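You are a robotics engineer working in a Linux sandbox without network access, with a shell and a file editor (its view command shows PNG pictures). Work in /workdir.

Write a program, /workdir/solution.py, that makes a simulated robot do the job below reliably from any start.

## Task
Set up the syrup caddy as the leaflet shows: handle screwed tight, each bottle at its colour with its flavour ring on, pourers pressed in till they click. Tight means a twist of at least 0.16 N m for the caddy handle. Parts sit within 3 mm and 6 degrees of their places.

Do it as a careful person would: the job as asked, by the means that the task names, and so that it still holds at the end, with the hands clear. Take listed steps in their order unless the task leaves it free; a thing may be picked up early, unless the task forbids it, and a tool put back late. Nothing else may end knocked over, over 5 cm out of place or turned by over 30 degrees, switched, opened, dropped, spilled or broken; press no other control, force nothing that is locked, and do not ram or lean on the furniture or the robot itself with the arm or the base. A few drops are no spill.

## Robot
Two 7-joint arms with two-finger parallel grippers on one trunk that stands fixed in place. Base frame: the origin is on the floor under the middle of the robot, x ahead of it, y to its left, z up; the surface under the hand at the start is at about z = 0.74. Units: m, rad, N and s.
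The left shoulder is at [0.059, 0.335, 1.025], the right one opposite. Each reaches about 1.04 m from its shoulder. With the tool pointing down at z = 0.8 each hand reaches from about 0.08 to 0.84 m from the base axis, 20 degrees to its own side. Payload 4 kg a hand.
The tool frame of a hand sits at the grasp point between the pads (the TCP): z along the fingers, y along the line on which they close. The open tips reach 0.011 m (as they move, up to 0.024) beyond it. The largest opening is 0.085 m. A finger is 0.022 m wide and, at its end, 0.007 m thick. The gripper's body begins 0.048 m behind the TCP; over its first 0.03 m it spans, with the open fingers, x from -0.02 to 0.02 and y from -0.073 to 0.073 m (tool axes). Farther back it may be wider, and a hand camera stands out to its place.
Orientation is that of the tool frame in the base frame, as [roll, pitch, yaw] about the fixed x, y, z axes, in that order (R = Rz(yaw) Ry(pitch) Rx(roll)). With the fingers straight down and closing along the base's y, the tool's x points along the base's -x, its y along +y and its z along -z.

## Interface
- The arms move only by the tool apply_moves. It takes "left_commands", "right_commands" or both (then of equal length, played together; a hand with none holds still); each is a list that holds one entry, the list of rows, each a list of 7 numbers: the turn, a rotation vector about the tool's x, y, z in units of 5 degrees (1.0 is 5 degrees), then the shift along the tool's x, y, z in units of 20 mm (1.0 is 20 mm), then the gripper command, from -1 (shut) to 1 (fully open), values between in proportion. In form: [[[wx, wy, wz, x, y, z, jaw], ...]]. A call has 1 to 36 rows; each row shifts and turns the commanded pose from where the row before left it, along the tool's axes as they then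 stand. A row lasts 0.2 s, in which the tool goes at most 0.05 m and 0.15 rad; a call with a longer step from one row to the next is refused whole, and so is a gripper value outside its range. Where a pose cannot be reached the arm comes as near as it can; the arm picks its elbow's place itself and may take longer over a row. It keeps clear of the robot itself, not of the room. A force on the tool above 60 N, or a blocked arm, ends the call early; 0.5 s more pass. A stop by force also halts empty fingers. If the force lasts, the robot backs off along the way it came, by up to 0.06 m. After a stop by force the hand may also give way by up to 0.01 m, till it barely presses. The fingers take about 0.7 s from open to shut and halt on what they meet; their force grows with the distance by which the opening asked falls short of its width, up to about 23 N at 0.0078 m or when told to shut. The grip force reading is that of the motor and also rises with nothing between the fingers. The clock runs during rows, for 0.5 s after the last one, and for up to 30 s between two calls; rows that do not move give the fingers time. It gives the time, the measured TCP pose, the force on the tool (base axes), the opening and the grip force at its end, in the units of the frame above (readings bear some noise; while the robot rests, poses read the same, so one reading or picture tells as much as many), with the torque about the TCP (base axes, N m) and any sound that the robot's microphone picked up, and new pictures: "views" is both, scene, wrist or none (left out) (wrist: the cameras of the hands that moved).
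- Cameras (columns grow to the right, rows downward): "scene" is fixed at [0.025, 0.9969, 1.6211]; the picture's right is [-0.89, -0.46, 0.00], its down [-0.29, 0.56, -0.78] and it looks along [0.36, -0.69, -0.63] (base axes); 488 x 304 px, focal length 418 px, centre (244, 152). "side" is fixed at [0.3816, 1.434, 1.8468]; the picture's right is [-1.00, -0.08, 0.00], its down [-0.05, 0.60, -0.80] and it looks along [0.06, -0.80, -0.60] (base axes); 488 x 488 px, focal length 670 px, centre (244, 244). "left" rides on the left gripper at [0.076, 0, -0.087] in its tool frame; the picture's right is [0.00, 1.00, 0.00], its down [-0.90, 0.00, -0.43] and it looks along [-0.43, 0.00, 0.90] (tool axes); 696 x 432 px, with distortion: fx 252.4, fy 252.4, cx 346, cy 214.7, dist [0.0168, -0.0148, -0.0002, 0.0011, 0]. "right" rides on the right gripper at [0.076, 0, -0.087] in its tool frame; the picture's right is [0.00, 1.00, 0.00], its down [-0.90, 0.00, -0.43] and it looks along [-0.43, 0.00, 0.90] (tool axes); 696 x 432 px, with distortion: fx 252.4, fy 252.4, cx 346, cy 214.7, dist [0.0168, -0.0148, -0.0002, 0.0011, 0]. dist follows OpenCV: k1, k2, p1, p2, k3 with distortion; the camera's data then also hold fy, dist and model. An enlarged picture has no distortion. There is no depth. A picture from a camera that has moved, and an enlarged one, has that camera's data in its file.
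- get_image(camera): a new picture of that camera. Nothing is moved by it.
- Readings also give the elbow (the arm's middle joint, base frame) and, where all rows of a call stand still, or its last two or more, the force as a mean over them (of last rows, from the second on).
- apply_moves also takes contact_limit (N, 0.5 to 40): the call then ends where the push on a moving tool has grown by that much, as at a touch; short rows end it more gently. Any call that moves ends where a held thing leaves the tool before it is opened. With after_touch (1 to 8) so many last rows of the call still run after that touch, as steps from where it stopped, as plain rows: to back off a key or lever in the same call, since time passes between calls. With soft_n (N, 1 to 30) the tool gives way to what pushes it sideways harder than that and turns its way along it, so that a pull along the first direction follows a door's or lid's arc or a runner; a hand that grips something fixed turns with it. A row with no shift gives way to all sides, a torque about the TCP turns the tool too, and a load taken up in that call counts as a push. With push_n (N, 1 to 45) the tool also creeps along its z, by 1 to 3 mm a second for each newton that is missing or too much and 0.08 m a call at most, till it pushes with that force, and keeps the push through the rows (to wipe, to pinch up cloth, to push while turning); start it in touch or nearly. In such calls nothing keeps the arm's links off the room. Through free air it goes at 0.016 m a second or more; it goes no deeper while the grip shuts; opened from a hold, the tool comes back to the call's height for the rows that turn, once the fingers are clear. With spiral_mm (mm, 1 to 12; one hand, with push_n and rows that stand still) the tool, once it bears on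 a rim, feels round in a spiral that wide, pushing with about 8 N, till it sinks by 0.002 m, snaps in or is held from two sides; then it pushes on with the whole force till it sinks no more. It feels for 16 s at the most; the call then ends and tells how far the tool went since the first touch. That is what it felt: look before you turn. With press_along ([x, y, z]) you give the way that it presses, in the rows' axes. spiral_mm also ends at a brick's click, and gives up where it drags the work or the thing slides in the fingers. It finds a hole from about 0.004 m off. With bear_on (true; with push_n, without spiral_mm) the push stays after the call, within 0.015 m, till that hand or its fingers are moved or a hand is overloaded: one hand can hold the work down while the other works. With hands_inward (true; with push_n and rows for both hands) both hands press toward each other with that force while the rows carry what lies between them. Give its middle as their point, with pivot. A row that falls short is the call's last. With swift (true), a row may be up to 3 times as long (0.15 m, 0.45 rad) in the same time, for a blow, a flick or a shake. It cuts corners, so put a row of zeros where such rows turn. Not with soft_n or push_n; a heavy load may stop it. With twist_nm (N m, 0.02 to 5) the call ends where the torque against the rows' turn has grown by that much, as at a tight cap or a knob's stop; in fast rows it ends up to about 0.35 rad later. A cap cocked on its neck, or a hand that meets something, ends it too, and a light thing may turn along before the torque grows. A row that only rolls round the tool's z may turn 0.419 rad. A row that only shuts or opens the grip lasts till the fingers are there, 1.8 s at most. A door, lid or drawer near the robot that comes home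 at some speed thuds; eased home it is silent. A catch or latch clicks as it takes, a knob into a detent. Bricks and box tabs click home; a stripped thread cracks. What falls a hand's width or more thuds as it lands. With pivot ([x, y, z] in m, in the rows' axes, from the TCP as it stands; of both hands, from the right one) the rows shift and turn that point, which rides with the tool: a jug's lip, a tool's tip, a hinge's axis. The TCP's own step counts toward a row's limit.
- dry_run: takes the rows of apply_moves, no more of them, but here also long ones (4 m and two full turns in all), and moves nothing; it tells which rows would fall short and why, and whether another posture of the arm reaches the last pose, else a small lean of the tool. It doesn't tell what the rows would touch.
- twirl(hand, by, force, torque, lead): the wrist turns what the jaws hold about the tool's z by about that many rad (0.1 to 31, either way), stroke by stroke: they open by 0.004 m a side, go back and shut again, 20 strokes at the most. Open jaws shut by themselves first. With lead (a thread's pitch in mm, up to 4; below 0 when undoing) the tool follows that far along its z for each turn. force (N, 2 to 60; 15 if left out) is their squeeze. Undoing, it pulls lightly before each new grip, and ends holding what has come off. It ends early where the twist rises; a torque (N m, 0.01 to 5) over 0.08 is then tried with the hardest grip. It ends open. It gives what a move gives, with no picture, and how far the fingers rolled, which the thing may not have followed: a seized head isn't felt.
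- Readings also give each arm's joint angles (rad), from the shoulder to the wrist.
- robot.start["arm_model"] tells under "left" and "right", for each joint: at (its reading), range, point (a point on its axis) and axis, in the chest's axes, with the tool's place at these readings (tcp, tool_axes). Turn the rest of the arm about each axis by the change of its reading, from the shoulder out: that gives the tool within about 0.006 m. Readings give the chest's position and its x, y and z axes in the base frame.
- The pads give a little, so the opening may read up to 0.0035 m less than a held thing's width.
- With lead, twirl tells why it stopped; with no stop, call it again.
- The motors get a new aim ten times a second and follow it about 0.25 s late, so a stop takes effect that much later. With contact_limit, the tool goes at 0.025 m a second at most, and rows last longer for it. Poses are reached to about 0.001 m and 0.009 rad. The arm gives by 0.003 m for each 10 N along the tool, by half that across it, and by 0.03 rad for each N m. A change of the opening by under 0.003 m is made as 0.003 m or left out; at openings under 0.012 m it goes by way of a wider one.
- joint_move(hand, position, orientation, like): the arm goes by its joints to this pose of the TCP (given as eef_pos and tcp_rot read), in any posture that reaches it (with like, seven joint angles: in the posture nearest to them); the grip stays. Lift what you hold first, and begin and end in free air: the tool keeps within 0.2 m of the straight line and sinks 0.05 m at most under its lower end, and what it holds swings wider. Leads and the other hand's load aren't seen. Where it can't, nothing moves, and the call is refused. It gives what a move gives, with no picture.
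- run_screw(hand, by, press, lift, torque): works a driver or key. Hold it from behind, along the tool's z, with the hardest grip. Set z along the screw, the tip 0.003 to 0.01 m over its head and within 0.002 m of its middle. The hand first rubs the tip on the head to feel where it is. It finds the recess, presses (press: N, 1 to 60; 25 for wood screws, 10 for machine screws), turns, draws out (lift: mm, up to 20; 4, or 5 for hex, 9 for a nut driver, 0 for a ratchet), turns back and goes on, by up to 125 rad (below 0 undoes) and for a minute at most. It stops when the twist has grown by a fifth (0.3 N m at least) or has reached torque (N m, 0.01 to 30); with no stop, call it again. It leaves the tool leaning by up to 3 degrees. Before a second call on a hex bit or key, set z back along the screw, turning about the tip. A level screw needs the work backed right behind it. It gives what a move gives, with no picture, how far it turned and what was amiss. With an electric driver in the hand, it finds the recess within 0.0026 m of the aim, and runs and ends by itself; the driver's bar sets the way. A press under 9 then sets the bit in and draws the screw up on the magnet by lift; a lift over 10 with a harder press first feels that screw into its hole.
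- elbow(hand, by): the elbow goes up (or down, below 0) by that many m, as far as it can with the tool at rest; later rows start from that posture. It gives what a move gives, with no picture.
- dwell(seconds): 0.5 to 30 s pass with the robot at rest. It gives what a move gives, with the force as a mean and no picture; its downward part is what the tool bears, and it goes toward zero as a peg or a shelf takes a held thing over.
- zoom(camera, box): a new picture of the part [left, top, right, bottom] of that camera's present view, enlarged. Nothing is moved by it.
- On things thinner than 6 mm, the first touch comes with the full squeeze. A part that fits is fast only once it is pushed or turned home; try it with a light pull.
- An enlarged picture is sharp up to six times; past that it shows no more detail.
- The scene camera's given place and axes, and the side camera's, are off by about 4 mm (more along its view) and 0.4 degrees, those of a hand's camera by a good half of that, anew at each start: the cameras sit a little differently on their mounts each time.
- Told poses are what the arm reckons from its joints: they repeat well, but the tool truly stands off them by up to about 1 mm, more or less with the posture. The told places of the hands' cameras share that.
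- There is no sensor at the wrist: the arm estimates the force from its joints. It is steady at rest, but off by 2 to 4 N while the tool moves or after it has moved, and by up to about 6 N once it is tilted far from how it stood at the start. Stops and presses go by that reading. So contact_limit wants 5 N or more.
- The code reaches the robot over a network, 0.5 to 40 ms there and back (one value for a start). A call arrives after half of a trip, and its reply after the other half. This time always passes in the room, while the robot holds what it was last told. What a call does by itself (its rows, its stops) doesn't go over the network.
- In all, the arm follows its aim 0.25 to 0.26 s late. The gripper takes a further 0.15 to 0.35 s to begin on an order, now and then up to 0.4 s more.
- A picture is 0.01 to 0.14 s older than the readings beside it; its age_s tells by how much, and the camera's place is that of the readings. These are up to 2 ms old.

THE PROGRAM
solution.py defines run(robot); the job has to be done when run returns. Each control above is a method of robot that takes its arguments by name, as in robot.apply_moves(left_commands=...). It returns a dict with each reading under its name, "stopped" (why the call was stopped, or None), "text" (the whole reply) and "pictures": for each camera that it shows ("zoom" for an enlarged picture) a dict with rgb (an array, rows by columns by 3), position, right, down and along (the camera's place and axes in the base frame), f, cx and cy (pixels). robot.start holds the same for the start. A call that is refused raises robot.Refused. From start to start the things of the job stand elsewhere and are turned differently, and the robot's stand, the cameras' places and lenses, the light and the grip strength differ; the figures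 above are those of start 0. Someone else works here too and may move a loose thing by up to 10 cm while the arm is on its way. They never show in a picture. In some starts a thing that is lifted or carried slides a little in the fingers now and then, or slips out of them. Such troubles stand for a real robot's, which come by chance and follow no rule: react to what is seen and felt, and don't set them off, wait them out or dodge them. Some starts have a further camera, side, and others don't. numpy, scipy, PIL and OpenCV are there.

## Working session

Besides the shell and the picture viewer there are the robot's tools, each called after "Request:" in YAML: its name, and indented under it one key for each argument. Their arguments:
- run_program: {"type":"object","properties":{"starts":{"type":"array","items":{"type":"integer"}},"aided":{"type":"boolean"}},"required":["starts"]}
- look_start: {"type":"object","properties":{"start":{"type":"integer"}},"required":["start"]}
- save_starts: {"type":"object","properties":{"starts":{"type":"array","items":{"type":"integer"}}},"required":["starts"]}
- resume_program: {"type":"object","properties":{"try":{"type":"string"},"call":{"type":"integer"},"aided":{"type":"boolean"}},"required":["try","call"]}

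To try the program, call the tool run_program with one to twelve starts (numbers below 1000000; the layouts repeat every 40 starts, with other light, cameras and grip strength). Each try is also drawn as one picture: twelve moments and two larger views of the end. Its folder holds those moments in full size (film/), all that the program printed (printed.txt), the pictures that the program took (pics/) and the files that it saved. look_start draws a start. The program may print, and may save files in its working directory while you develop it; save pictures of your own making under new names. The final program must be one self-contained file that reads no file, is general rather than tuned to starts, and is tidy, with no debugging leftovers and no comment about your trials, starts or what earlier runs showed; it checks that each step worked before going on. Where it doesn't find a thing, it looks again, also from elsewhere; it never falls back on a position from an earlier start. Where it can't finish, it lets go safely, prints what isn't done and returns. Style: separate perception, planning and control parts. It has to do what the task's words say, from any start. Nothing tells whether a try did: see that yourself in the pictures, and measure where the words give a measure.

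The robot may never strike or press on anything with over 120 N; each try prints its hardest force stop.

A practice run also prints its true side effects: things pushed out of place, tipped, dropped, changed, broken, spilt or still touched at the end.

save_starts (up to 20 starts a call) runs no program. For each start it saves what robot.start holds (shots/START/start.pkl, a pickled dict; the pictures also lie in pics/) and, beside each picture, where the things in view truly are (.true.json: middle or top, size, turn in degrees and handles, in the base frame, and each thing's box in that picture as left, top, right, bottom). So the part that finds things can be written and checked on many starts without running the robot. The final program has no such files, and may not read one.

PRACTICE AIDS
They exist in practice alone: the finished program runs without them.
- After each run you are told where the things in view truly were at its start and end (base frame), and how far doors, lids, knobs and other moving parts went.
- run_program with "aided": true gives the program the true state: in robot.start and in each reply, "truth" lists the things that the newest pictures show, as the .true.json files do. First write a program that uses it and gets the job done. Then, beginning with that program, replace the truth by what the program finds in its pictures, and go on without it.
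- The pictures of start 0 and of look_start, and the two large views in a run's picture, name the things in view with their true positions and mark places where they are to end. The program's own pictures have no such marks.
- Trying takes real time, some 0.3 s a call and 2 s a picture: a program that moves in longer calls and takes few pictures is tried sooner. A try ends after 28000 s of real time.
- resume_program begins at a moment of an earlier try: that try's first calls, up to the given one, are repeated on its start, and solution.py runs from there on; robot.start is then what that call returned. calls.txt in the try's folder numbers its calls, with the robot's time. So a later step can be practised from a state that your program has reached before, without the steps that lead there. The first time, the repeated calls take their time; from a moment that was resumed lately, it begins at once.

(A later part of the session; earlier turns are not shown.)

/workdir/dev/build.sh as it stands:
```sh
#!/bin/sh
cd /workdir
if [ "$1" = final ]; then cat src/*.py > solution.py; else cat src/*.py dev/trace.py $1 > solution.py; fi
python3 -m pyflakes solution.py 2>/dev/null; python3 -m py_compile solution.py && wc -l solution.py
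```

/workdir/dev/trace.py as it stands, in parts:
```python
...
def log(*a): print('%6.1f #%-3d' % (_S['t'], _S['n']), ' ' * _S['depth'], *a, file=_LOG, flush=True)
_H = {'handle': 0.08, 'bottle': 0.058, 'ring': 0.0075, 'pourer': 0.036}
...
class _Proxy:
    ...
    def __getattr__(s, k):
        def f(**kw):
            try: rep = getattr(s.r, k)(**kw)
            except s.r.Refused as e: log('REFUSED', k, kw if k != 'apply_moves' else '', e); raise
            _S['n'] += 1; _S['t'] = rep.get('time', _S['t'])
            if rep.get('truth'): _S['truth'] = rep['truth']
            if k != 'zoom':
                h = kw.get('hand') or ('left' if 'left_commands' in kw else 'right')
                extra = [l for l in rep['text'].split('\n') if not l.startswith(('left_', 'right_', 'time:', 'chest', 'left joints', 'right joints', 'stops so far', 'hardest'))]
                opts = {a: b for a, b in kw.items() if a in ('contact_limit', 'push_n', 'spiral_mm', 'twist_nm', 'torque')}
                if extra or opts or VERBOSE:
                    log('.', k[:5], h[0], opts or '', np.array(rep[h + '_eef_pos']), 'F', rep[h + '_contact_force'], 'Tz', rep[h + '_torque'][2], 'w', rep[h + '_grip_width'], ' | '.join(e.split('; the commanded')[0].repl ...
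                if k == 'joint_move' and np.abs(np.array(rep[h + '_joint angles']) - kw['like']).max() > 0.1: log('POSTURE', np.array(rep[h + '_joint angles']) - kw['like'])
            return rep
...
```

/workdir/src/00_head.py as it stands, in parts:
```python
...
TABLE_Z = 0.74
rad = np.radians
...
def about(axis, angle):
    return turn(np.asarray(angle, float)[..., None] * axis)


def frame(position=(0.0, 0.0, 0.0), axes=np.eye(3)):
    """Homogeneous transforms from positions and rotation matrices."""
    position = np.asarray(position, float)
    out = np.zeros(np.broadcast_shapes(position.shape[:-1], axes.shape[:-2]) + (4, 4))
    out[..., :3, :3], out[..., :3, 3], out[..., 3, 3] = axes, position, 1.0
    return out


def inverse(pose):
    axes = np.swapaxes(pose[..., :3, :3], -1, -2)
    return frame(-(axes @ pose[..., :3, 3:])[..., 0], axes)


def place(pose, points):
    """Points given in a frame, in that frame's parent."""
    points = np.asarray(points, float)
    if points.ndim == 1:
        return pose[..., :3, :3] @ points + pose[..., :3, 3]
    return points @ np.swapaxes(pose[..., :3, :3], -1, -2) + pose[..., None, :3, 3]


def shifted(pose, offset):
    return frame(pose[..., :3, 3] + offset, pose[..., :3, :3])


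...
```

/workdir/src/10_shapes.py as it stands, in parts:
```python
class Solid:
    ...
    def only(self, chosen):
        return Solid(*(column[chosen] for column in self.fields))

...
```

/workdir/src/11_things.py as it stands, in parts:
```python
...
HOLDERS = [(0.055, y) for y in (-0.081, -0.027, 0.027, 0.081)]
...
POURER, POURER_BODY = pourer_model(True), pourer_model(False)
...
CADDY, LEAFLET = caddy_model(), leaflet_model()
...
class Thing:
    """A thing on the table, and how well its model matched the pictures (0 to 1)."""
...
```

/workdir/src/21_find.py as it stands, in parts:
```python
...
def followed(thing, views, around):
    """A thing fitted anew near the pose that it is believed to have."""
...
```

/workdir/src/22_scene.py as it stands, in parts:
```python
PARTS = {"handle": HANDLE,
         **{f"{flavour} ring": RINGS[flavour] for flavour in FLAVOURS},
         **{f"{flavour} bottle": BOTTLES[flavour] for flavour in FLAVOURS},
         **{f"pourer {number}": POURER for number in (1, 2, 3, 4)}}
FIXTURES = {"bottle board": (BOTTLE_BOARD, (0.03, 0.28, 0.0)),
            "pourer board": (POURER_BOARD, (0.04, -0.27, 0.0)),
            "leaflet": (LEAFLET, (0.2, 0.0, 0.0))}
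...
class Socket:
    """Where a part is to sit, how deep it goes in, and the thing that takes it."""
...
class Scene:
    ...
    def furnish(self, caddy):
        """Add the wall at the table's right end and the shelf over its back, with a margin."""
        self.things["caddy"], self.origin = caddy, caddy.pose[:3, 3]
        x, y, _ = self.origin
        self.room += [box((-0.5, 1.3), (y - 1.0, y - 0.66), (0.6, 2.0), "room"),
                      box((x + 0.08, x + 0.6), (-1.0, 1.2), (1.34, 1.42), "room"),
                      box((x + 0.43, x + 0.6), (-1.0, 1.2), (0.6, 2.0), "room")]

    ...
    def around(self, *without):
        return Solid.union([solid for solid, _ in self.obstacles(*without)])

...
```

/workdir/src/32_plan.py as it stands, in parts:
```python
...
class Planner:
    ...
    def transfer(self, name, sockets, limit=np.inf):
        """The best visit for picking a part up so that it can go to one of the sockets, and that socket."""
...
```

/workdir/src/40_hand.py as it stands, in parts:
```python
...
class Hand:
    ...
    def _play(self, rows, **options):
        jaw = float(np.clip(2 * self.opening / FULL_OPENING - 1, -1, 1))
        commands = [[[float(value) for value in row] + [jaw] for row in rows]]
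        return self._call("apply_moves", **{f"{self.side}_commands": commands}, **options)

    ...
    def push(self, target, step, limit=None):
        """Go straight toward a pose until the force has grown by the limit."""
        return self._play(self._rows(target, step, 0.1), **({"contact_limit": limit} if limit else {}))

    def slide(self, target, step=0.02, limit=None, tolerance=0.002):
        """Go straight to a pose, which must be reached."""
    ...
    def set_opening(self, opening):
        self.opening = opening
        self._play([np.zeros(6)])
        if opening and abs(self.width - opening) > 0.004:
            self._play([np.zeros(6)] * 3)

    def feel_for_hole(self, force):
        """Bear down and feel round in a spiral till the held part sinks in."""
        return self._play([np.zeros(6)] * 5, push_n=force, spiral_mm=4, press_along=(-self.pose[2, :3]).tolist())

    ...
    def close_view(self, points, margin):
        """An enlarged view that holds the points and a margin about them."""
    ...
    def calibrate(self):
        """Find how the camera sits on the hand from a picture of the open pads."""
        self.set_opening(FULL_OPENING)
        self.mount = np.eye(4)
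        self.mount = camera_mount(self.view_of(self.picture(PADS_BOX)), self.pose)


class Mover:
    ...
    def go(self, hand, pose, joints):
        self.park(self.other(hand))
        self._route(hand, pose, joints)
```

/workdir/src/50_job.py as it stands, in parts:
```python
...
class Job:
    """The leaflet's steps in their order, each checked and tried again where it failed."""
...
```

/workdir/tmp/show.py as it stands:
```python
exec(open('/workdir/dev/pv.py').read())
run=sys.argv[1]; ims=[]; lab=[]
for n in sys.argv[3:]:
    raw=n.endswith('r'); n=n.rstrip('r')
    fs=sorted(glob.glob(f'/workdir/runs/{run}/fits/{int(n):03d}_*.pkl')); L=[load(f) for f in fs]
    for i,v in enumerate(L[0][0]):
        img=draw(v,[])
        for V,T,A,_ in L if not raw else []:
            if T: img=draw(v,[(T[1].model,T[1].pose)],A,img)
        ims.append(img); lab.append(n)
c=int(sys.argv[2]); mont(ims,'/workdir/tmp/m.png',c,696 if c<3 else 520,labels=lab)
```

```bash
cd /workdir; export OMP_NUM_THREADS=1 OPENBLAS_NUM_THREADS=1; sed -n 781,970p runs/013_start19/log.txt | grep -E "fit_held|followed bottle|_lower|=====|inspect|spiral" | cut -c1-170
```

```text
1722.1 #799  > _advance =================== ring mint
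1732.8 #803   = inspect mint ring ring/min m0.63 [ 0.5509 -0.2613  0.7586] t0 h9 ERR[ 0.9 -0.3  0.6] t0 y6 
1764.7 #819    = fit_held ring/min m0.65 [0.5379 0.1623 0.9048] t1 h11 ERR[-0.1  0.3 -1.2] t1 y7 d[-1.1  0.8  0.9] 0.3deg 
1764.7 #819    = followed bottle/min m0.31 [0.5357 0.1664 0.8193] t0 h-68 ERR[-1.3  3.4  1.3] t0 y198 d[-1.5  4.2  0. ] 
1766.5 #821    = fit_held ring/min m0.64 [0.5359 0.1661 0.8971] t0 h10 ERR[ 0.9  0.1 -1.9] t0 y7 d[-0.   0.2  0.9] 0.3deg 
1766.5 #821    = followed bottle/min m0.32 [0.5357 0.167  0.8193] t0 h-68 ERR[-1.3  4.   1.3] t0 y198 d[0.  0.6 0. ] 
1776.3 #827    = _lower 26.7 mm 
1782.7 #828    . apply r {'push_n': 9, 'spiral_mm': 4} [0.5345 0.1652 0.8691] F [1.7, -0.5, -0.4] Tz 0.01 w 0.0408 the right tool went since the first touch: [-0.0005, -0
1784.1 #829    = _lower -0.8 mm 
1789.0 #832  > _advance =================== ring mint
1800.8 #836   = inspect mint ring ring/min m0.63 [0.5383 0.1633 0.85  ] t0 h8 ERR[0.3 0.3 0. ] t0 y3 
1823.5 #849    = fit_held ring/min m0.64 [0.536  0.1671 0.9052] t0 h10 ERR[-1.   2.1 -0.8] t0 y6 d[ 0.  -1.1  0.2] 0.4deg 
1823.5 #849    = followed bottle/min m0.29 [0.5394 0.1607 0.8193] t0 h-68 ERR[ 1.4 -2.3  1.3] t0 y197 d[ 3.7 -6.3  0. ] 
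1827.1 #853    = fit_held ring/min m0.62 [0.5388 0.1605 0.8972] t1 h10 ERR[-0.2  2.5 -0.8] t1 y6 d[ 0.1  0.5 -0.1] 0.0deg 
1827.1 #853    = followed bottle/min m0.29 [0.5392 0.1612 0.8194] t0 h-68 ERR[ 1.2 -1.8  1.4] t0 y197 d[-0.2  0.5  0. ] 
1835.6 #859    = _lower 29.7 mm 
1849.5 #860    . apply l {'push_n': 9, 'spiral_mm': 4} [0.5382 0.1648 0.8686] F [-1.6, -0.6, 0.6] Tz 0.02 w 0.0413 the left tool went since the first touch: [-0.0018, 0.0
1851.0 #861    = _lower -0.1 mm 
1854.5 #863  > _advance =================== ring mint
1871.2 #867   = inspect mint ring ring/min m0.65 [0.5379 0.1628 0.8507] t1 h13 ERR[-0.1 -0.2  0.7] t1 y7 
1871.2 #867  > _advance =================== ring lemon
1886.7 #872   = inspect lemon ring ring/lem m0.80 [ 0.5322 -0.1005  0.7589] t0 h4 ERR[-0.8 -0.5  0.9] t0 y6 
1907.6 #886    = fit_held ring/lem m0.74 [0.5383 0.083  0.9044] t0 h1 ERR[ 0.3  1.  -0.6] t0 y3 d[-0.3  0.2  0.7] 0.3deg 
1907.6 #886    = followed bottle/lem m0.31 [0.5357 0.0795 0.8191] t0 h-81 ERR[-2.3 -3.5  1.1] t0 y-73 d[-2.7 -3.  -0. ] 
1909.2 #888    = fit_held ring/lem m0.73 [0.5357 0.0796 0.8978] t0 h0 ERR[ 0.7  0.6 -1.2] t0 y3 d[-0.6  0.  -0.2] 0.0deg 
1909.2 #888    = followed bottle/lem m0.32 [0.5362 0.0801 0.8191] t0 h-81 ERR[-1.8 -2.9  1.1] t0 y-73 d[0.4 0.6 0. ] 
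1917.8 #894    = _lower 29.9 mm 
1931.0 #895    . apply l {'push_n': 9, 'spiral_mm': 4} [0.5395 0.0814 0.8694] F [-1.0, 0.1, -1.0] Tz 0.08 w 0.0413 the left tool went since the first touch: [0.003, 0.002
1932.7 #896    = _lower -0.1 mm 
1937.1 #898  > _advance =================== ring lemon
1953.1 #902   = inspect lemon ring ring/lem m0.74 [0.5392 0.0819 0.8505] t0 h1 ERR[ 0.2 -1.1  0.5] t1 y7 
1953.1 #902  > _advance =================== ring grape
1969.0 #906   = inspect grape ring ring/gra m0.71 [ 0.4591 -0.1316  0.7587] t0 h0 ERR[-0.9 -0.6  0.7] t0 y245 
1987.2 #917    = fit_held ring/gra m0.60 [0.5366 0.2197 0.9044] t0 h10 ERR[ 0.6  0.7 -0.6] t0 y255 d[-0.5  0.   0.5] 0.8deg 
1987.2 #917    = followed bottle/gra m0.26 [0.5357 0.2168 0.8191] t1 h9 ERR[-1.3 -2.2  1.1] t0 y9 d[-1.3 -1.8  0. ] 
1991.7 #922    = fit_held ring/gra m0.61 [0.5352 0.218  0.8964] t1 h10 ERR[ 0.2  1.  -0.6] t1 y254 d[-0.6  0.3  0.3] 0.2deg 
1991.7 #922    = followed bottle/gra m0.28 [0.5354 0.2158 0.8191] t0 h9 ERR[-1.6 -3.2  1.1] t0 y9 d[-0.3 -0.9 -0. ] 
2001.0 #928    = _lower 28.4 mm 
2008.0 #929    . apply l {'push_n': 9, 'spiral_mm': 4} [0.5365 0.2182 0.869 ] F [-1.2, -0.8, -0.3] Tz 0.21 w 0.0413 the left tool went since the first touch: [0.0001, 0.0
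2009.5 #930    = _lower -0.3 mm 
2012.7 #932  > _advance =================== ring grape
2028.9 #936   = inspect grape ring ring/gra m0.61 [0.5371 0.2186 0.8503] t1 h10 ERR[-0.9 -0.4  0.3] t1 y254 
2028.9 #936  > _advance =================== ring cherry
2045.8 #941   = inspect cherry ring ring/che m0.73 [ 0.4391 -0.2485  0.7479] t0 h-2 ERR[-0.9  0.5  0.9] t0 y-23 
2069.0 #953    = fit_held ring/che m0.72 [0.5377 0.0261 0.9051] t0 h10 ERR[1.7 2.1 0.1] t1 y-10 d[-0.4  0.6 -0.3] 0.1deg 
2069.0 #953    = followed bottle/che m0.32 [0.5432 0.0313 0.82  ] t0 h-48 ERR[5.2 4.3 2. ] t0 y-10 d[ 5.6  5.2 -0. ] 
2071.1 #955    = fit_held ring/che m0.70 [0.5425 0.0308 0.8969] t1 h10 ERR[ 1.5  0.8 -0.1] t1 y-10 d[-0.7 -0.1  1.1] 0.6deg 
2071.1 #955    = followed bottle/che m0.30 [0.5424 0.0309 0.82  ] t0 h-48 ERR[4.4 3.9 2. ] t0 y-10 d[-0.9 -0.4  0. ] 
2082.8 #962    = _lower 27.0 mm 
2095.7 #963    . apply r {'push_n': 9, 'spiral_mm': 4} [0.5412 0.0286 0.8857] F [0.7, -0.5, -2.1] Tz 0.17 w 0.0408 the right tool went since the first touch: [-0.0019, -0
2100.4 #965    = _lower 2.7 mm 
2103.5 #967  > _advance =================== ring cherry
2116.6 #971   = inspect cherry ring ring/che m0.68 [0.5395 0.0262 0.8494] t1 h10 ERR[ 0.5  0.2 -0.6] t1 y-14 
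2141.1 #986    = fit_held ring/che m0.71 [0.542  0.0316 0.9051] t0 h10 ERR[ 1.   1.6 -0.9] t1 y-14 d[0.2 0.1 0.2] 0.1deg 
2141.1 #986    = followed bottle/che m0.33 [0.538 0.024 0.82 ] t0 h-48 ERR[-1. -2.  2.] t0 y-6 d[-4.4 -6.9 -0. ] 
2143.2 #988    = fit_held ring/che m0.69 [0.5384 0.0242 0.8979] t0 h10 ERR[ 0.4  1.2 -1.1] t1 y-14 d[-0.1  0.3 -0.4] 0.1deg 
2143.2 #988    = followed bottle/che m0.36 [0.5378 0.0238 0.82  ] t0 h-48 ERR[-1.2 -2.2  2. ] t0 y-6 d[-0.3 -0.2 -0. ] 
2151.9 #994    = _lower 29.6 mm 
2159.8 #995    . apply l {'push_n': 9, 'spiral_mm': 4} [0.5401 0.0264 0.8688] F [-1.5, -0.6, -0.5] Tz -0.01 w 0.0405 the left tool went since the first touch: [0.0013, 0.
2161.6 #996    = _lower 0.3 mm 
2164.8 #998  > _advance =================== ring cherry
2182.1 #1002   = inspect cherry ring ring/che m0.67 [0.5392 0.0264 0.8502] t1 h12 ERR[ 0.2 -0.6  0.2] t0 y-6 
```

```bash
cd /workdir; export OMP_NUM_THREADS=1 OPENBLAS_NUM_THREADS=1; python3 tmp/show.py 013_start19 2 821r 955 1022r 113r 2>&1 | tail -3; python3 tmp/show.py 013_start19 2 821r 955 1022r 109r
```

```text
    for i,v in enumerate(L[0][0]):
                         ~^^^
IndexError: list index out of range
```

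View /workdir/tmp/m.png

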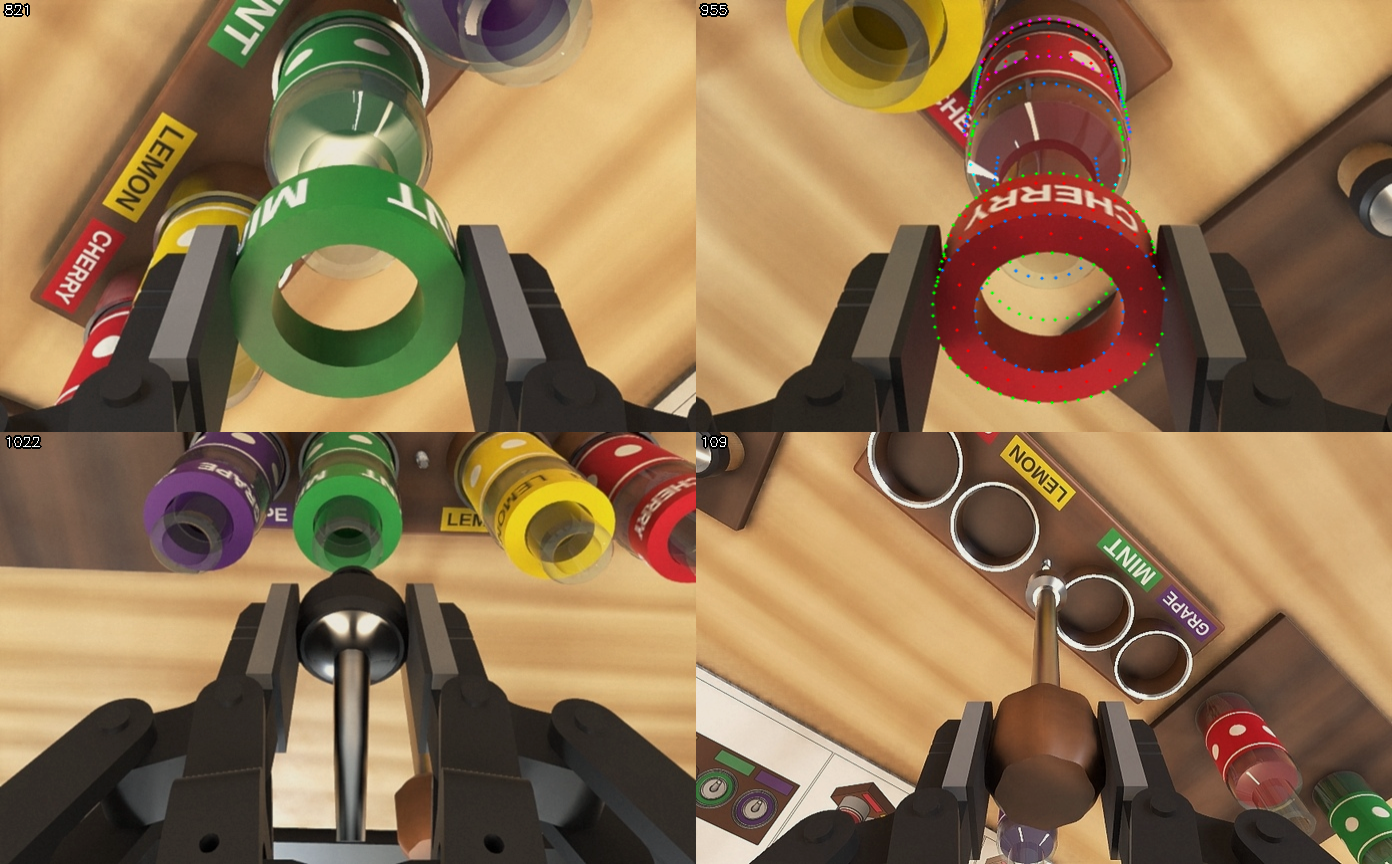

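```bash
cd /workdir; cat > dev/aid.py <<'EOF'


def truth_now(robot):
    return robot.get_image(camera='scene')['truth']

def scene_from_truth(job, T):
    """Upright things only."""
    sc = job.scene; k = 0
    def pose(t, h): return frame(np.array(t['centre']) - (0, 0, h), about(Z, rad(t['yaw'] + 90)))
    c = next(t for t in T if t['name'] == 'syrup caddy')
    sc.furnish(Thing(CADDY, pose(c, 0.022) @ frame((0.007, 0, 0))))
    sc.things['leaflet'] = Thing(LEAFLET, frame(sc.origin + (0.2, 0, 0)))
    for t in T:
        n = t['name'].replace('caddy ', '').replace('syrup ', '').replace('flavour ', '')
        if n == 'pourer': k += 1; n = 'pourer %d' % k
        if n in PARTS and t['tilt'] < 10: sc.things[n] = Thing(PARTS[n], pose(t, _H[PARTS[n].kind]))
        if 'board' in n: sc.things[n] = Thing(FIXTURES[n][0], pose(t, t['centre'][2] - TABLE_Z))
EOF
cat > dev/exp1.py <<'EOF'


def _run(robot):
    job = Job(robot)
    hand = job.hands['right']; hand.calibrate()
    T = robot.start['truth']; scene_from_truth(job, T); sc = job.scene
    holders = place(sc.things['pourer board'].pose, np.array([(*h, 0) for h in HOLDERS]))
    names = [n for n, t in sc.things.items() if t.model is POURER and np.linalg.norm(holders[:, :2] - t.pose[:2, 3], axis=1).min() < 0.004]
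    log(names)
    name = names[0]
    def state():
        T = truth_now(robot); b = next(t for t in T if t['name'] == 'pourer board')
        p = min((t for t in T if t['name'] == 'pourer'), key=lambda t: np.linalg.norm(np.array(t['centre'][:2]) - hand.pose[:2, 3]))
        return 'board %s y%s t%s top%s pourer %s t%s' % (b['centre'], b['yaw'], b['tilt'], b['foot_top_z'], p['centre'], p['tilt'])
    visit, _ = job.planner.transfer(name, [Socket(frame((0.47, -0.05, 0.8)))])
    hand = job.hands[visit.side]
    hand.set_opening(0.042); job.mover.go(hand, visit.outer, visit.joints)
    above = shifted(visit.pose, visit.rise * Z); believed0 = sc.things[name].pose[:3, 3].copy()
    trials = [(0.008, 0, 0, 0), (0.004, 0, 0, 0), (0.004, 0, 0.0015, 0), (0.004, 0, -0.0015, 0), (0.004, 0.0015, 0, 0), (0.008, 0, 0.0015, 0), (0.008, 0, -0.0015, 0), (0.008, 0.0015, 0, 0),
              (0.004, 0, 0.003, 0), (0.004, 0, -0.003, 0), (0.004, 0, 0.003, 1), (0.004, 0, -0.003, 1), (0.002, 0, 0.003, 0), (0.002, 0, -0.003, 0)]
    for bite, dx, dy, wig in trials:
        hand.slide(above, tolerance=0.001)
        believed = sc.things[name]
        found = followed(believed, [hand.close_view(place(believed.pose, believed.model.hull), 0.012)], sc.around(name)); sc.things[name] = found
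        pose = shifted(visit.pose, found.pose[:3, 3] - believed0 + (0.008 - bite) * Z) @ frame((dx, dy, 0))
        hand.slide(shifted(pose, 0.03 * Z), tolerance=0.001); hand.push(pose, 0.005)
        log('TRIAL', bite, dx, dy, wig, 'miss', ((inverse(pose) @ hand.pose)[:3, 3] * 1e3).round(1), state())
        hand.set_opening(0.0); p0 = hand.pose
        log('   shut', hand.width, hand.readings[hand.side + '_contact_force'], state())
        if wig:
            hand._play([np.r_[0, 0, 0, 0, s * 0.075, -0.05] for s in [1] + [-1, -1, 1, 1] * 5 + [-1]])
        hand.push(shifted(p0, 0.03 * Z), 0.01)
        log('   up  ', hand.width, hand.readings[hand.side + '_contact_force'], state())
        hand.push(shifted(p0, 0.001 * Z), 0.004, 7)
        if hand.pose[2, 3] > p0[2, 3] + 0.006: hand.feel_for_hole(7)
        hand.set_opening(0.042)
        hand.slide(shifted(hand.pose, 0.03 * Z))
EOF
cat dev/aid.py dev/exp1.py > tmp/extra.py; dev/build.sh tmp/extra.py
```

```text
2101 solution.py
```

Request:
run_program:
  starts: [19,6,0]
  aided: true

```text
start 19: the program crashed; ended at 15 s after 9 calls; force stops 0; side effects: none; picture: runs/014_start19/film.png
truly, at the start (base frame, m): grape syrup bottle middle [0.684, 0.215, 0.798], turned -91.0 degrees; grape flavour ring middle [0.46, -0.131, 0.758], turned 155.0 degrees; mint syrup bottle middle [0.52, 0.422, 0.809], turned 164.0 degrees; mint flavour ring middle [0.55, -0.261, 0.758], turned -84.0 degrees; lemon syrup bottle middle [0.61, 0.427, 0.809], turned -90.0 degrees; lemon flavour ring middle [0.533, -0.1, 0.758], turned -84.0 degrees; cherry syrup bottle middle [0.535, 0.288, 0.809], turned -52.0 degrees; cherry flavour ring middle [0.44, -0.249, 0.747], turned -113.0 degrees; caddy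 handle middle [0.551, 0.361, 0.831], turned -90.0 degrees; pourer middle [0.61, -0.092, 0.788], turned -84.0 degrees; pourer middle [0.615, -0.145, 0.788], turned -84.0 degrees; pourer middle [0.621, -0.199, 0.788], turned -84.0 degrees; pourer middle [0.61, -0.266, 0.788], turned -34.0 degrees; pourer board middle [0.564, -0.178, 0.754], turned -84.0 degrees; syrup caddy middle [0.53, 0.1, 0.762], turned -90.0 degrees; bottle board middle [0.551, 0.361, 0.752], turned -90.0 degrees
truly, at the end (base frame, m): grape syrup bottle middle [0.684, 0.215, 0.798], turned -91.0 degrees; grape flavour ring middle [0.46, -0.131, 0.758], turned 155.0 degrees; mint syrup bottle middle [0.52, 0.422, 0.809], turned 164.0 degrees; mint flavour ring middle [0.55, -0.261, 0.758], turned -84.0 degrees; lemon syrup bottle middle [0.61, 0.427, 0.809], turned -90.0 degrees; lemon flavour ring middle [0.533, -0.1, 0.758], turned -84.0 degrees; cherry syrup bottle middle [0.535, 0.288, 0.809], turned -52.0 degrees; cherry flavour ring middle [0.44, -0.249, 0.747], turned -113.0 degrees; caddy handle middle [0.551, 0.361, 0.831], turned -90.0 degrees; pourer middle [0.61, -0.092, 0.788], turned -84.0 degrees; pourer middle [0.615, -0.145, 0.788], turned -84.0 degrees; pourer middle [0.621, -0.199, 0.788], turned -84.0 degrees; pourer middle [0.61, -0.266, 0.788], turned -34.0 degrees; pourer board middle [0.564, -0.178, 0.754], turned -84.0 degrees; syrup caddy middle [0.53, 0.1, 0.762], turned -90.0 degrees; syrup caddy leaflet middle [0.857, 0.131, 0.873], turned -87.0 degrees
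Traceback (most recent call last):
  File "solution.py", line 2045, in run
    try: _run(_Proxy(robot))
         ~~~~^^^^^^^^^^^^^^^
  File "solution.py", line 2091, in _run
    log('TRIAL', bite, dx, dy, wig, 'miss', ((inverse(pose) @ hand.pose)[:3, 3] * 1e3).round(1), state())
                                                                                                 ~~~~~^^
  File "solution.py", line 2076, in state
    T = truth_now(robot); b = next(t for t in T if t['name'] == 'pourer board')
  File "solution.py", line 2051, in truth_now
    return robot.get_image(camera='scene')['truth']
           ~~~~~~~~~~~~~~~^^^^^^^^^^^^^^^^
  File "solution.py", line 1994, in f
    log('.', k[:5], h[0], opts or '', np.array(rep[h + '_eef_pos']), 'F', rep[h + '_contact_force'], 'Tz', rep[h + '_torque'][2], 'w', rep[h + '_grip_width'], ' | '.join(e.split('; the commanded')[0].replace('the force on the tool changed by as much as was asked', 'touch') for e in extra))
                                               ~~~^^^^^^^^^^^^^^^^
KeyError: 'right_eef_pos'

start 6: the program crashed; ended at 1 s after 2 calls; force stops 0; side effects: none; picture: runs/014_start6/film.png
truly, at the start (base frame, m): grape syrup bottle middle [0.667, 0.227, 0.809], turned -84.0 degrees; grape flavour ring middle [0.476, -0.291, 0.747], turned 115.0 degrees; mint syrup bottle middle [0.51, 0.296, 0.809], turned -56.0 degrees; mint flavour ring middle [0.603, -0.412, 0.758], turned -90.0 degrees; lemon syrup bottle middle [0.663, 0.317, 0.809], turned -89.0 degrees; lemon flavour ring middle [0.604, -0.25, 0.758], turned -90.0 degrees; cherry syrup bottle middle [0.521, 0.187, 0.809], turned -175.0 degrees; cherry flavour ring middle [0.584, -0.324, 0.758], turned -102.0 degrees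; caddy handle middle [0.607, 0.25, 0.831], turned -89.0 degrees; pourer middle [0.681, -0.251, 0.788], turned -90.0 degrees; pourer middle [0.681, -0.305, 0.788], turned -90.0 degrees; pourer middle [0.705, -0.351, 0.787], turned 8.0 degrees; pourer middle [0.621, -0.474, 0.776], turned -22.0 degrees; syrup caddy middle [0.58, -0.05, 0.762], turned -90.0 degrees; bottle board middle [0.607, 0.25, 0.752], turned -89.0 degrees; syrup caddy leaflet middle [0.842, -0.063, 0.873], turned -90.0 degrees
truly, at the end (base frame, m): grape syrup bottle middle [0.667, 0.227, 0.809], turned -84.0 degrees; grape flavour ring middle [0.476, -0.291, 0.747], turned 115.0 degrees; mint syrup bottle middle [0.51, 0.296, 0.809], turned -56.0 degrees; mint flavour ring middle [0.603, -0.412, 0.758], turned -90.0 degrees; lemon syrup bottle middle [0.663, 0.317, 0.809], turned -89.0 degrees; lemon flavour ring middle [0.604, -0.25, 0.758], turned -90.0 degrees; cherry syrup bottle middle [0.521, 0.187, 0.809], turned -175.0 degrees; cherry flavour ring middle [0.584, -0.324, 0.758], turned -102.0 degrees; caddy handle middle [0.607, 0.25, 0.831], turned -89.0 degrees; pourer middle [0.681, -0.251, 0.788], turned -90.0 degrees; pourer middle [0.681, -0.305, 0.788], turned -90.0 degrees; pourer middle [0.705, -0.351, 0.787], turned 8.0 degrees; pourer middle [0.621, -0.474, 0.776], turned -22.0 degrees; syrup caddy middle [0.58, -0.05, 0.762], turned -90.0 degrees; bottle board middle [0.607, 0.25, 0.752], turned -89.0 degrees; syrup caddy leaflet middle [0.842, -0.063, 0.873], turned -90.0 degrees
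Traceback (most recent call last):
  File "solution.py", line 2045, in run
    try: _run(_Proxy(robot))
         ~~~~^^^^^^^^^^^^^^^
  File "solution.py", line 2071, in _run
    holders = place(sc.things['pourer board'].pose, np.array([(*h, 0) for h in HOLDERS]))
                    ~~~~~~~~~^^^^^^^^^^^^^^^^
KeyError: 'pourer board'

start 0: the program crashed; ended at 14 s after 10 calls; force stops 0; side effects: none; picture: runs/014_start0/film.png
truly, at the start (base frame, m): grape syrup bottle middle [0.651, 0.173, 0.762], turned 4.0 degrees; grape flavour ring middle [0.445, -0.107, 0.747], turned 112.0 degrees; mint syrup bottle middle [0.437, 0.458, 0.798], turned 122.0 degrees; mint flavour ring middle [0.545, -0.281, 0.755], turned 24.0 degrees; lemon syrup bottle middle [0.62, 0.437, 0.809], turned -84.0 degrees; lemon flavour ring middle [0.543, -0.072, 0.758], turned 86.0 degrees; cherry syrup bottle middle [0.488, 0.294, 0.809], turned 33.0 degrees; cherry flavour ring middle [0.515, -0.209, 0.758], turned 96.0 degrees; caddy handle middle [0.569, 0.366, 0.831], turned -84.0 degrees; pourer middle [0.684, -0.075, 0.776], turned -61.0 degrees; pourer middle [0.63, -0.141, 0.788], turned -90.0 degrees; pourer middle [0.63, -0.195, 0.788], turned -90.0 degrees; pourer middle [0.664, -0.253, 0.787], turned 171.0 degrees; syrup caddy middle [0.53, 0.1, 0.762], turned -90.0 degrees; pourer board middle [0.575, -0.168, 0.754], turned -90.0 degrees; bottle board middle [0.569, 0.366, 0.752], turned -84.0 degrees
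truly, at the end (base frame, m): grape syrup bottle middle [0.651, 0.173, 0.762], turned 4.0 degrees; grape flavour ring middle [0.445, -0.107, 0.747], turned 112.0 degrees; mint syrup bottle middle [0.437, 0.458, 0.798], turned 122.0 degrees; mint flavour ring middle [0.545, -0.281, 0.755], turned 24.0 degrees; lemon syrup bottle middle [0.62, 0.437, 0.809], turned -84.0 degrees; lemon flavour ring middle [0.543, -0.072, 0.758], turned 86.0 degrees; cherry syrup bottle middle [0.488, 0.294, 0.809], turned 33.0 degrees; cherry flavour ring middle [0.515, -0.209, 0.758], turned 96.0 degrees; caddy handle middle [0.569, 0.366, 0.831], turned -84.0 degrees; pourer middle [0.684, -0.075, 0.776], turned -61.0 degrees; pourer middle [0.63, -0.141, 0.788], turned -90.0 degrees; pourer middle [0.63, -0.195, 0.788], turned -90.0 degrees; pourer middle [0.664, -0.253, 0.787], turned 171.0 degrees; pourer board middle [0.575, -0.168, 0.754], turned -90.0 degrees; syrup caddy middle [0.53, 0.1, 0.762], turned -90.0 degrees; syrup caddy leaflet middle [0.835, 0.063, 0.873], turned -89.0 degrees
Traceback (most recent call last):
  File "solution.py", line 2045, in run
    try: _run(_Proxy(robot))
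         ~~~~^^^^^^^^^^^^^^^
  File "solution.py", line 2091, in _run
    log('TRIAL', bite, dx, dy, wig, 'miss', ((inverse(pose) @ hand.pose)[:3, 3] * 1e3).round(1), state())
                                                                                                 ~~~~~^^
  File "solution.py", line 2076, in state
    T = truth_now(robot); b = next(t for t in T if t['name'] == 'pourer board')
  File "solution.py", line 2051, in truth_now
    return robot.get_image(camera='scene')['truth']
           ~~~~~~~~~~~~~~~^^^^^^^^^^^^^^^^
  File "solution.py", line 1994, in f
    log('.', k[:5], h[0], opts or '', np.array(rep[h + '_eef_pos']), 'F', rep[h + '_contact_force'], 'Tz', rep[h + '_torque'][2], 'w', rep[h + '_grip_width'], ' | '.join(e.split('; the commanded')[0].replace('the force on the tool changed by as much as was asked', 'touch') for e in extra))
                                               ~~~^^^^^^^^^^^^^^^^
KeyError: 'right_eef_pos'
```

```bash
cd /workdir; sed -i "s/if k != 'zoom':/if k not in ('zoom', 'get_image'):/" dev/trace.py
python3 - <<'EOF'
p='/workdir/dev/exp1.py'; s=open(p).read()
s=s.replace("T = truth_now(robot); b = next(t for t in T if t['name'] == 'pourer board')","T = truth_now(robot) + robot.get_image(camera='right')['truth']; b = next((t for t in T if t['name'] == 'pourer board'), dict(centre=0, yaw=0, tilt=0, foot_top_z=0))")
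open(p,'w').write(s)
EOF
cat dev/aid.py dev/exp1.py > tmp/extra.py; dev/build.sh tmp/extra.py; cat runs/014_start19/log.txt | head -12 | cut -c1-200
```

```text
2101 solution.py
   1.3 #2    = calibrate [-0.6 -2.6 -0.6] 
   1.3 #2    ['pourer 1', 'pourer 2', 'pourer 3']
   1.3 #2    = transfer right h0.022 at [ 0.61  -0.092  0.79 ] lean 0 cam+0.0 out [0.    0.    0.075] -> None [ 0.47 -0.05  0.8 ] 
  11.4 #6    = followed pourer/bla m0.53 [ 0.6094 -0.0902  0.7878] t0 h6 ERR[-0.6  1.8 -0.2] t0 y6 d[-0.6  1.8 -0.2] 
  14.6 #9    Traceback (most recent call last):
  File "solution.py", line 2045, in run
    try: _run(_Proxy(robot))
         ~~~~^^^^^^^^^^^^^^^
  File "solution.py", line 2091, in _run
    log('TRIAL', bite, dx, dy, wig, 'miss', ((inverse(pose) @ hand.pose)[:3, 3] * 1e3).round(1), state())
                                                                                                 ~~~~~^^
  File "solution.py", line 2076, in state
```

Request:
run_program:
  starts: [19,0]
  aided: true

```text
start 19: the program ran to its end; ended at 196 s after 223 calls; force stops 0; side effects: none; picture: runs/015_start19/film.png
truly, at the start (base frame, m): grape syrup bottle middle [0.684, 0.215, 0.798], turned -91.0 degrees; grape flavour ring middle [0.46, -0.131, 0.758], turned 155.0 degrees; mint syrup bottle middle [0.52, 0.422, 0.809], turned 164.0 degrees; mint flavour ring middle [0.55, -0.261, 0.758], turned -84.0 degrees; lemon syrup bottle middle [0.61, 0.427, 0.809], turned -90.0 degrees; lemon flavour ring middle [0.533, -0.1, 0.758], turned -84.0 degrees; cherry syrup bottle middle [0.535, 0.288, 0.809], turned -52.0 degrees; cherry flavour ring middle [0.44, -0.249, 0.747], turned -113.0 degrees; caddy handle middle [0.551, 0.361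, 0.831], turned -90.0 degrees; pourer middle [0.61, -0.092, 0.788], turned -84.0 degrees; pourer middle [0.615, -0.145, 0.788], turned -84.0 degrees; pourer middle [0.621, -0.199, 0.788], turned -84.0 degrees; pourer middle [0.61, -0.266, 0.788], turned -34.0 degrees; pourer board middle [0.564, -0.178, 0.754], turned -84.0 degrees; syrup caddy middle [0.53, 0.1, 0.762], turned -90.0 degrees; bottle board middle [0.551, 0.361, 0.752], turned -90.0 degrees
truly, at the end (base frame, m): grape syrup bottle middle [0.684, 0.215, 0.798], turned -91.0 degrees; grape flavour ring middle [0.444, -0.135, 0.747], turned 156.0 degrees; mint syrup bottle middle [0.52, 0.422, 0.809], turned 164.0 degrees; mint flavour ring middle [0.557, -0.248, 0.758], turned -83.0 degrees; lemon syrup bottle middle [0.61, 0.427, 0.809], turned -90.0 degrees; lemon flavour ring middle [0.534, -0.093, 0.758], turned -81.0 degrees; cherry syrup bottle middle [0.535, 0.288, 0.809], turned -52.0 degrees; cherry flavour ring middle [0.44, -0.249, 0.747], turned -113.0 degrees; caddy handle middle [0.551, 0.361, 0.831], turned -90.0 degrees; pourer middle [0.613, -0.078, 0.788], turned -88.0 degrees; pourer middle [0.62, -0.132, 0.788], turned -81.0 degrees; pourer middle [0.626, -0.185, 0.788], turned -84.0 degrees; pourer middle [0.617, -0.253, 0.787], turned -35.0 degrees; pourer board middle [0.569, -0.165, 0.754], turned -83.0 degrees; syrup caddy middle [0.53, 0.1, 0.762], turned -90.0 degrees; syrup caddy leaflet middle [0.857, 0.131, 0.873], turned -87.0 degrees

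start 0: the program ran to its end; ended at 215 s after 236 calls; force stops 0; side effects: none; picture: runs/015_start0/film.png
truly, at the start (base frame, m): grape syrup bottle middle [0.651, 0.173, 0.762], turned 4.0 degrees; grape flavour ring middle [0.445, -0.107, 0.747], turned 112.0 degrees; mint syrup bottle middle [0.437, 0.458, 0.798], turned 122.0 degrees; mint flavour ring middle [0.545, -0.281, 0.755], turned 24.0 degrees; lemon syrup bottle middle [0.62, 0.437, 0.809], turned -84.0 degrees; lemon flavour ring middle [0.543, -0.072, 0.758], turned 86.0 degrees; cherry syrup bottle middle [0.488, 0.294, 0.809], turned 33.0 degrees; cherry flavour ring middle [0.515, -0.209, 0.758], turned 96.0 degrees; caddy handle middle [0.569, 0.366, 0.831], turned -84.0 degrees; pourer middle [0.684, -0.075, 0.776], turned -61.0 degrees; pourer middle [0.63, -0.141, 0.788], turned -90.0 degrees; pourer middle [0.63, -0.195, 0.788], turned -90.0 degrees; pourer middle [0.664, -0.253, 0.787], turned 171.0 degrees; syrup caddy middle [0.53, 0.1, 0.762], turned -90.0 degrees; pourer board middle [0.575, -0.168, 0.754], turned -90.0 degrees; bottle board middle [0.569, 0.366, 0.752], turned -84.0 degrees
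truly, at the end (base frame, m): grape syrup bottle middle [0.651, 0.173, 0.762], turned 4.0 degrees; grape flavour ring middle [0.445, -0.107, 0.747], turned 112.0 degrees; mint syrup bottle middle [0.437, 0.458, 0.798], turned 122.0 degrees; mint flavour ring middle [0.546, -0.289, 0.747], turned 18.0 degrees; lemon syrup bottle middle [0.62, 0.437, 0.809], turned -84.0 degrees; lemon flavour ring middle [0.555, -0.062, 0.758], turned 86.0 degrees; cherry syrup bottle middle [0.488, 0.294, 0.809], turned 33.0 degrees; cherry flavour ring middle [0.528, -0.199, 0.758], turned 96.0 degrees; caddy handle middle [0.569, 0.366, 0.831], turned -84.0 degrees; pourer middle [0.731, -0.083, 0.762], turned -76.0 degrees; pourer middle [0.644, -0.131, 0.788], turned -84.0 degrees; pourer middle [0.644, -0.184, 0.788], turned -90.0 degrees; pourer middle [0.674, -0.246, 0.787], turned 167.0 degrees; pourer board middle [0.589, -0.157, 0.754], turned -90.0 degrees; syrup caddy leaflet middle [0.835, 0.063, 0.873], turned -89.0 degrees; syrup caddy middle [0.53, 0.1, 0.762], turned -90.0 degrees
```

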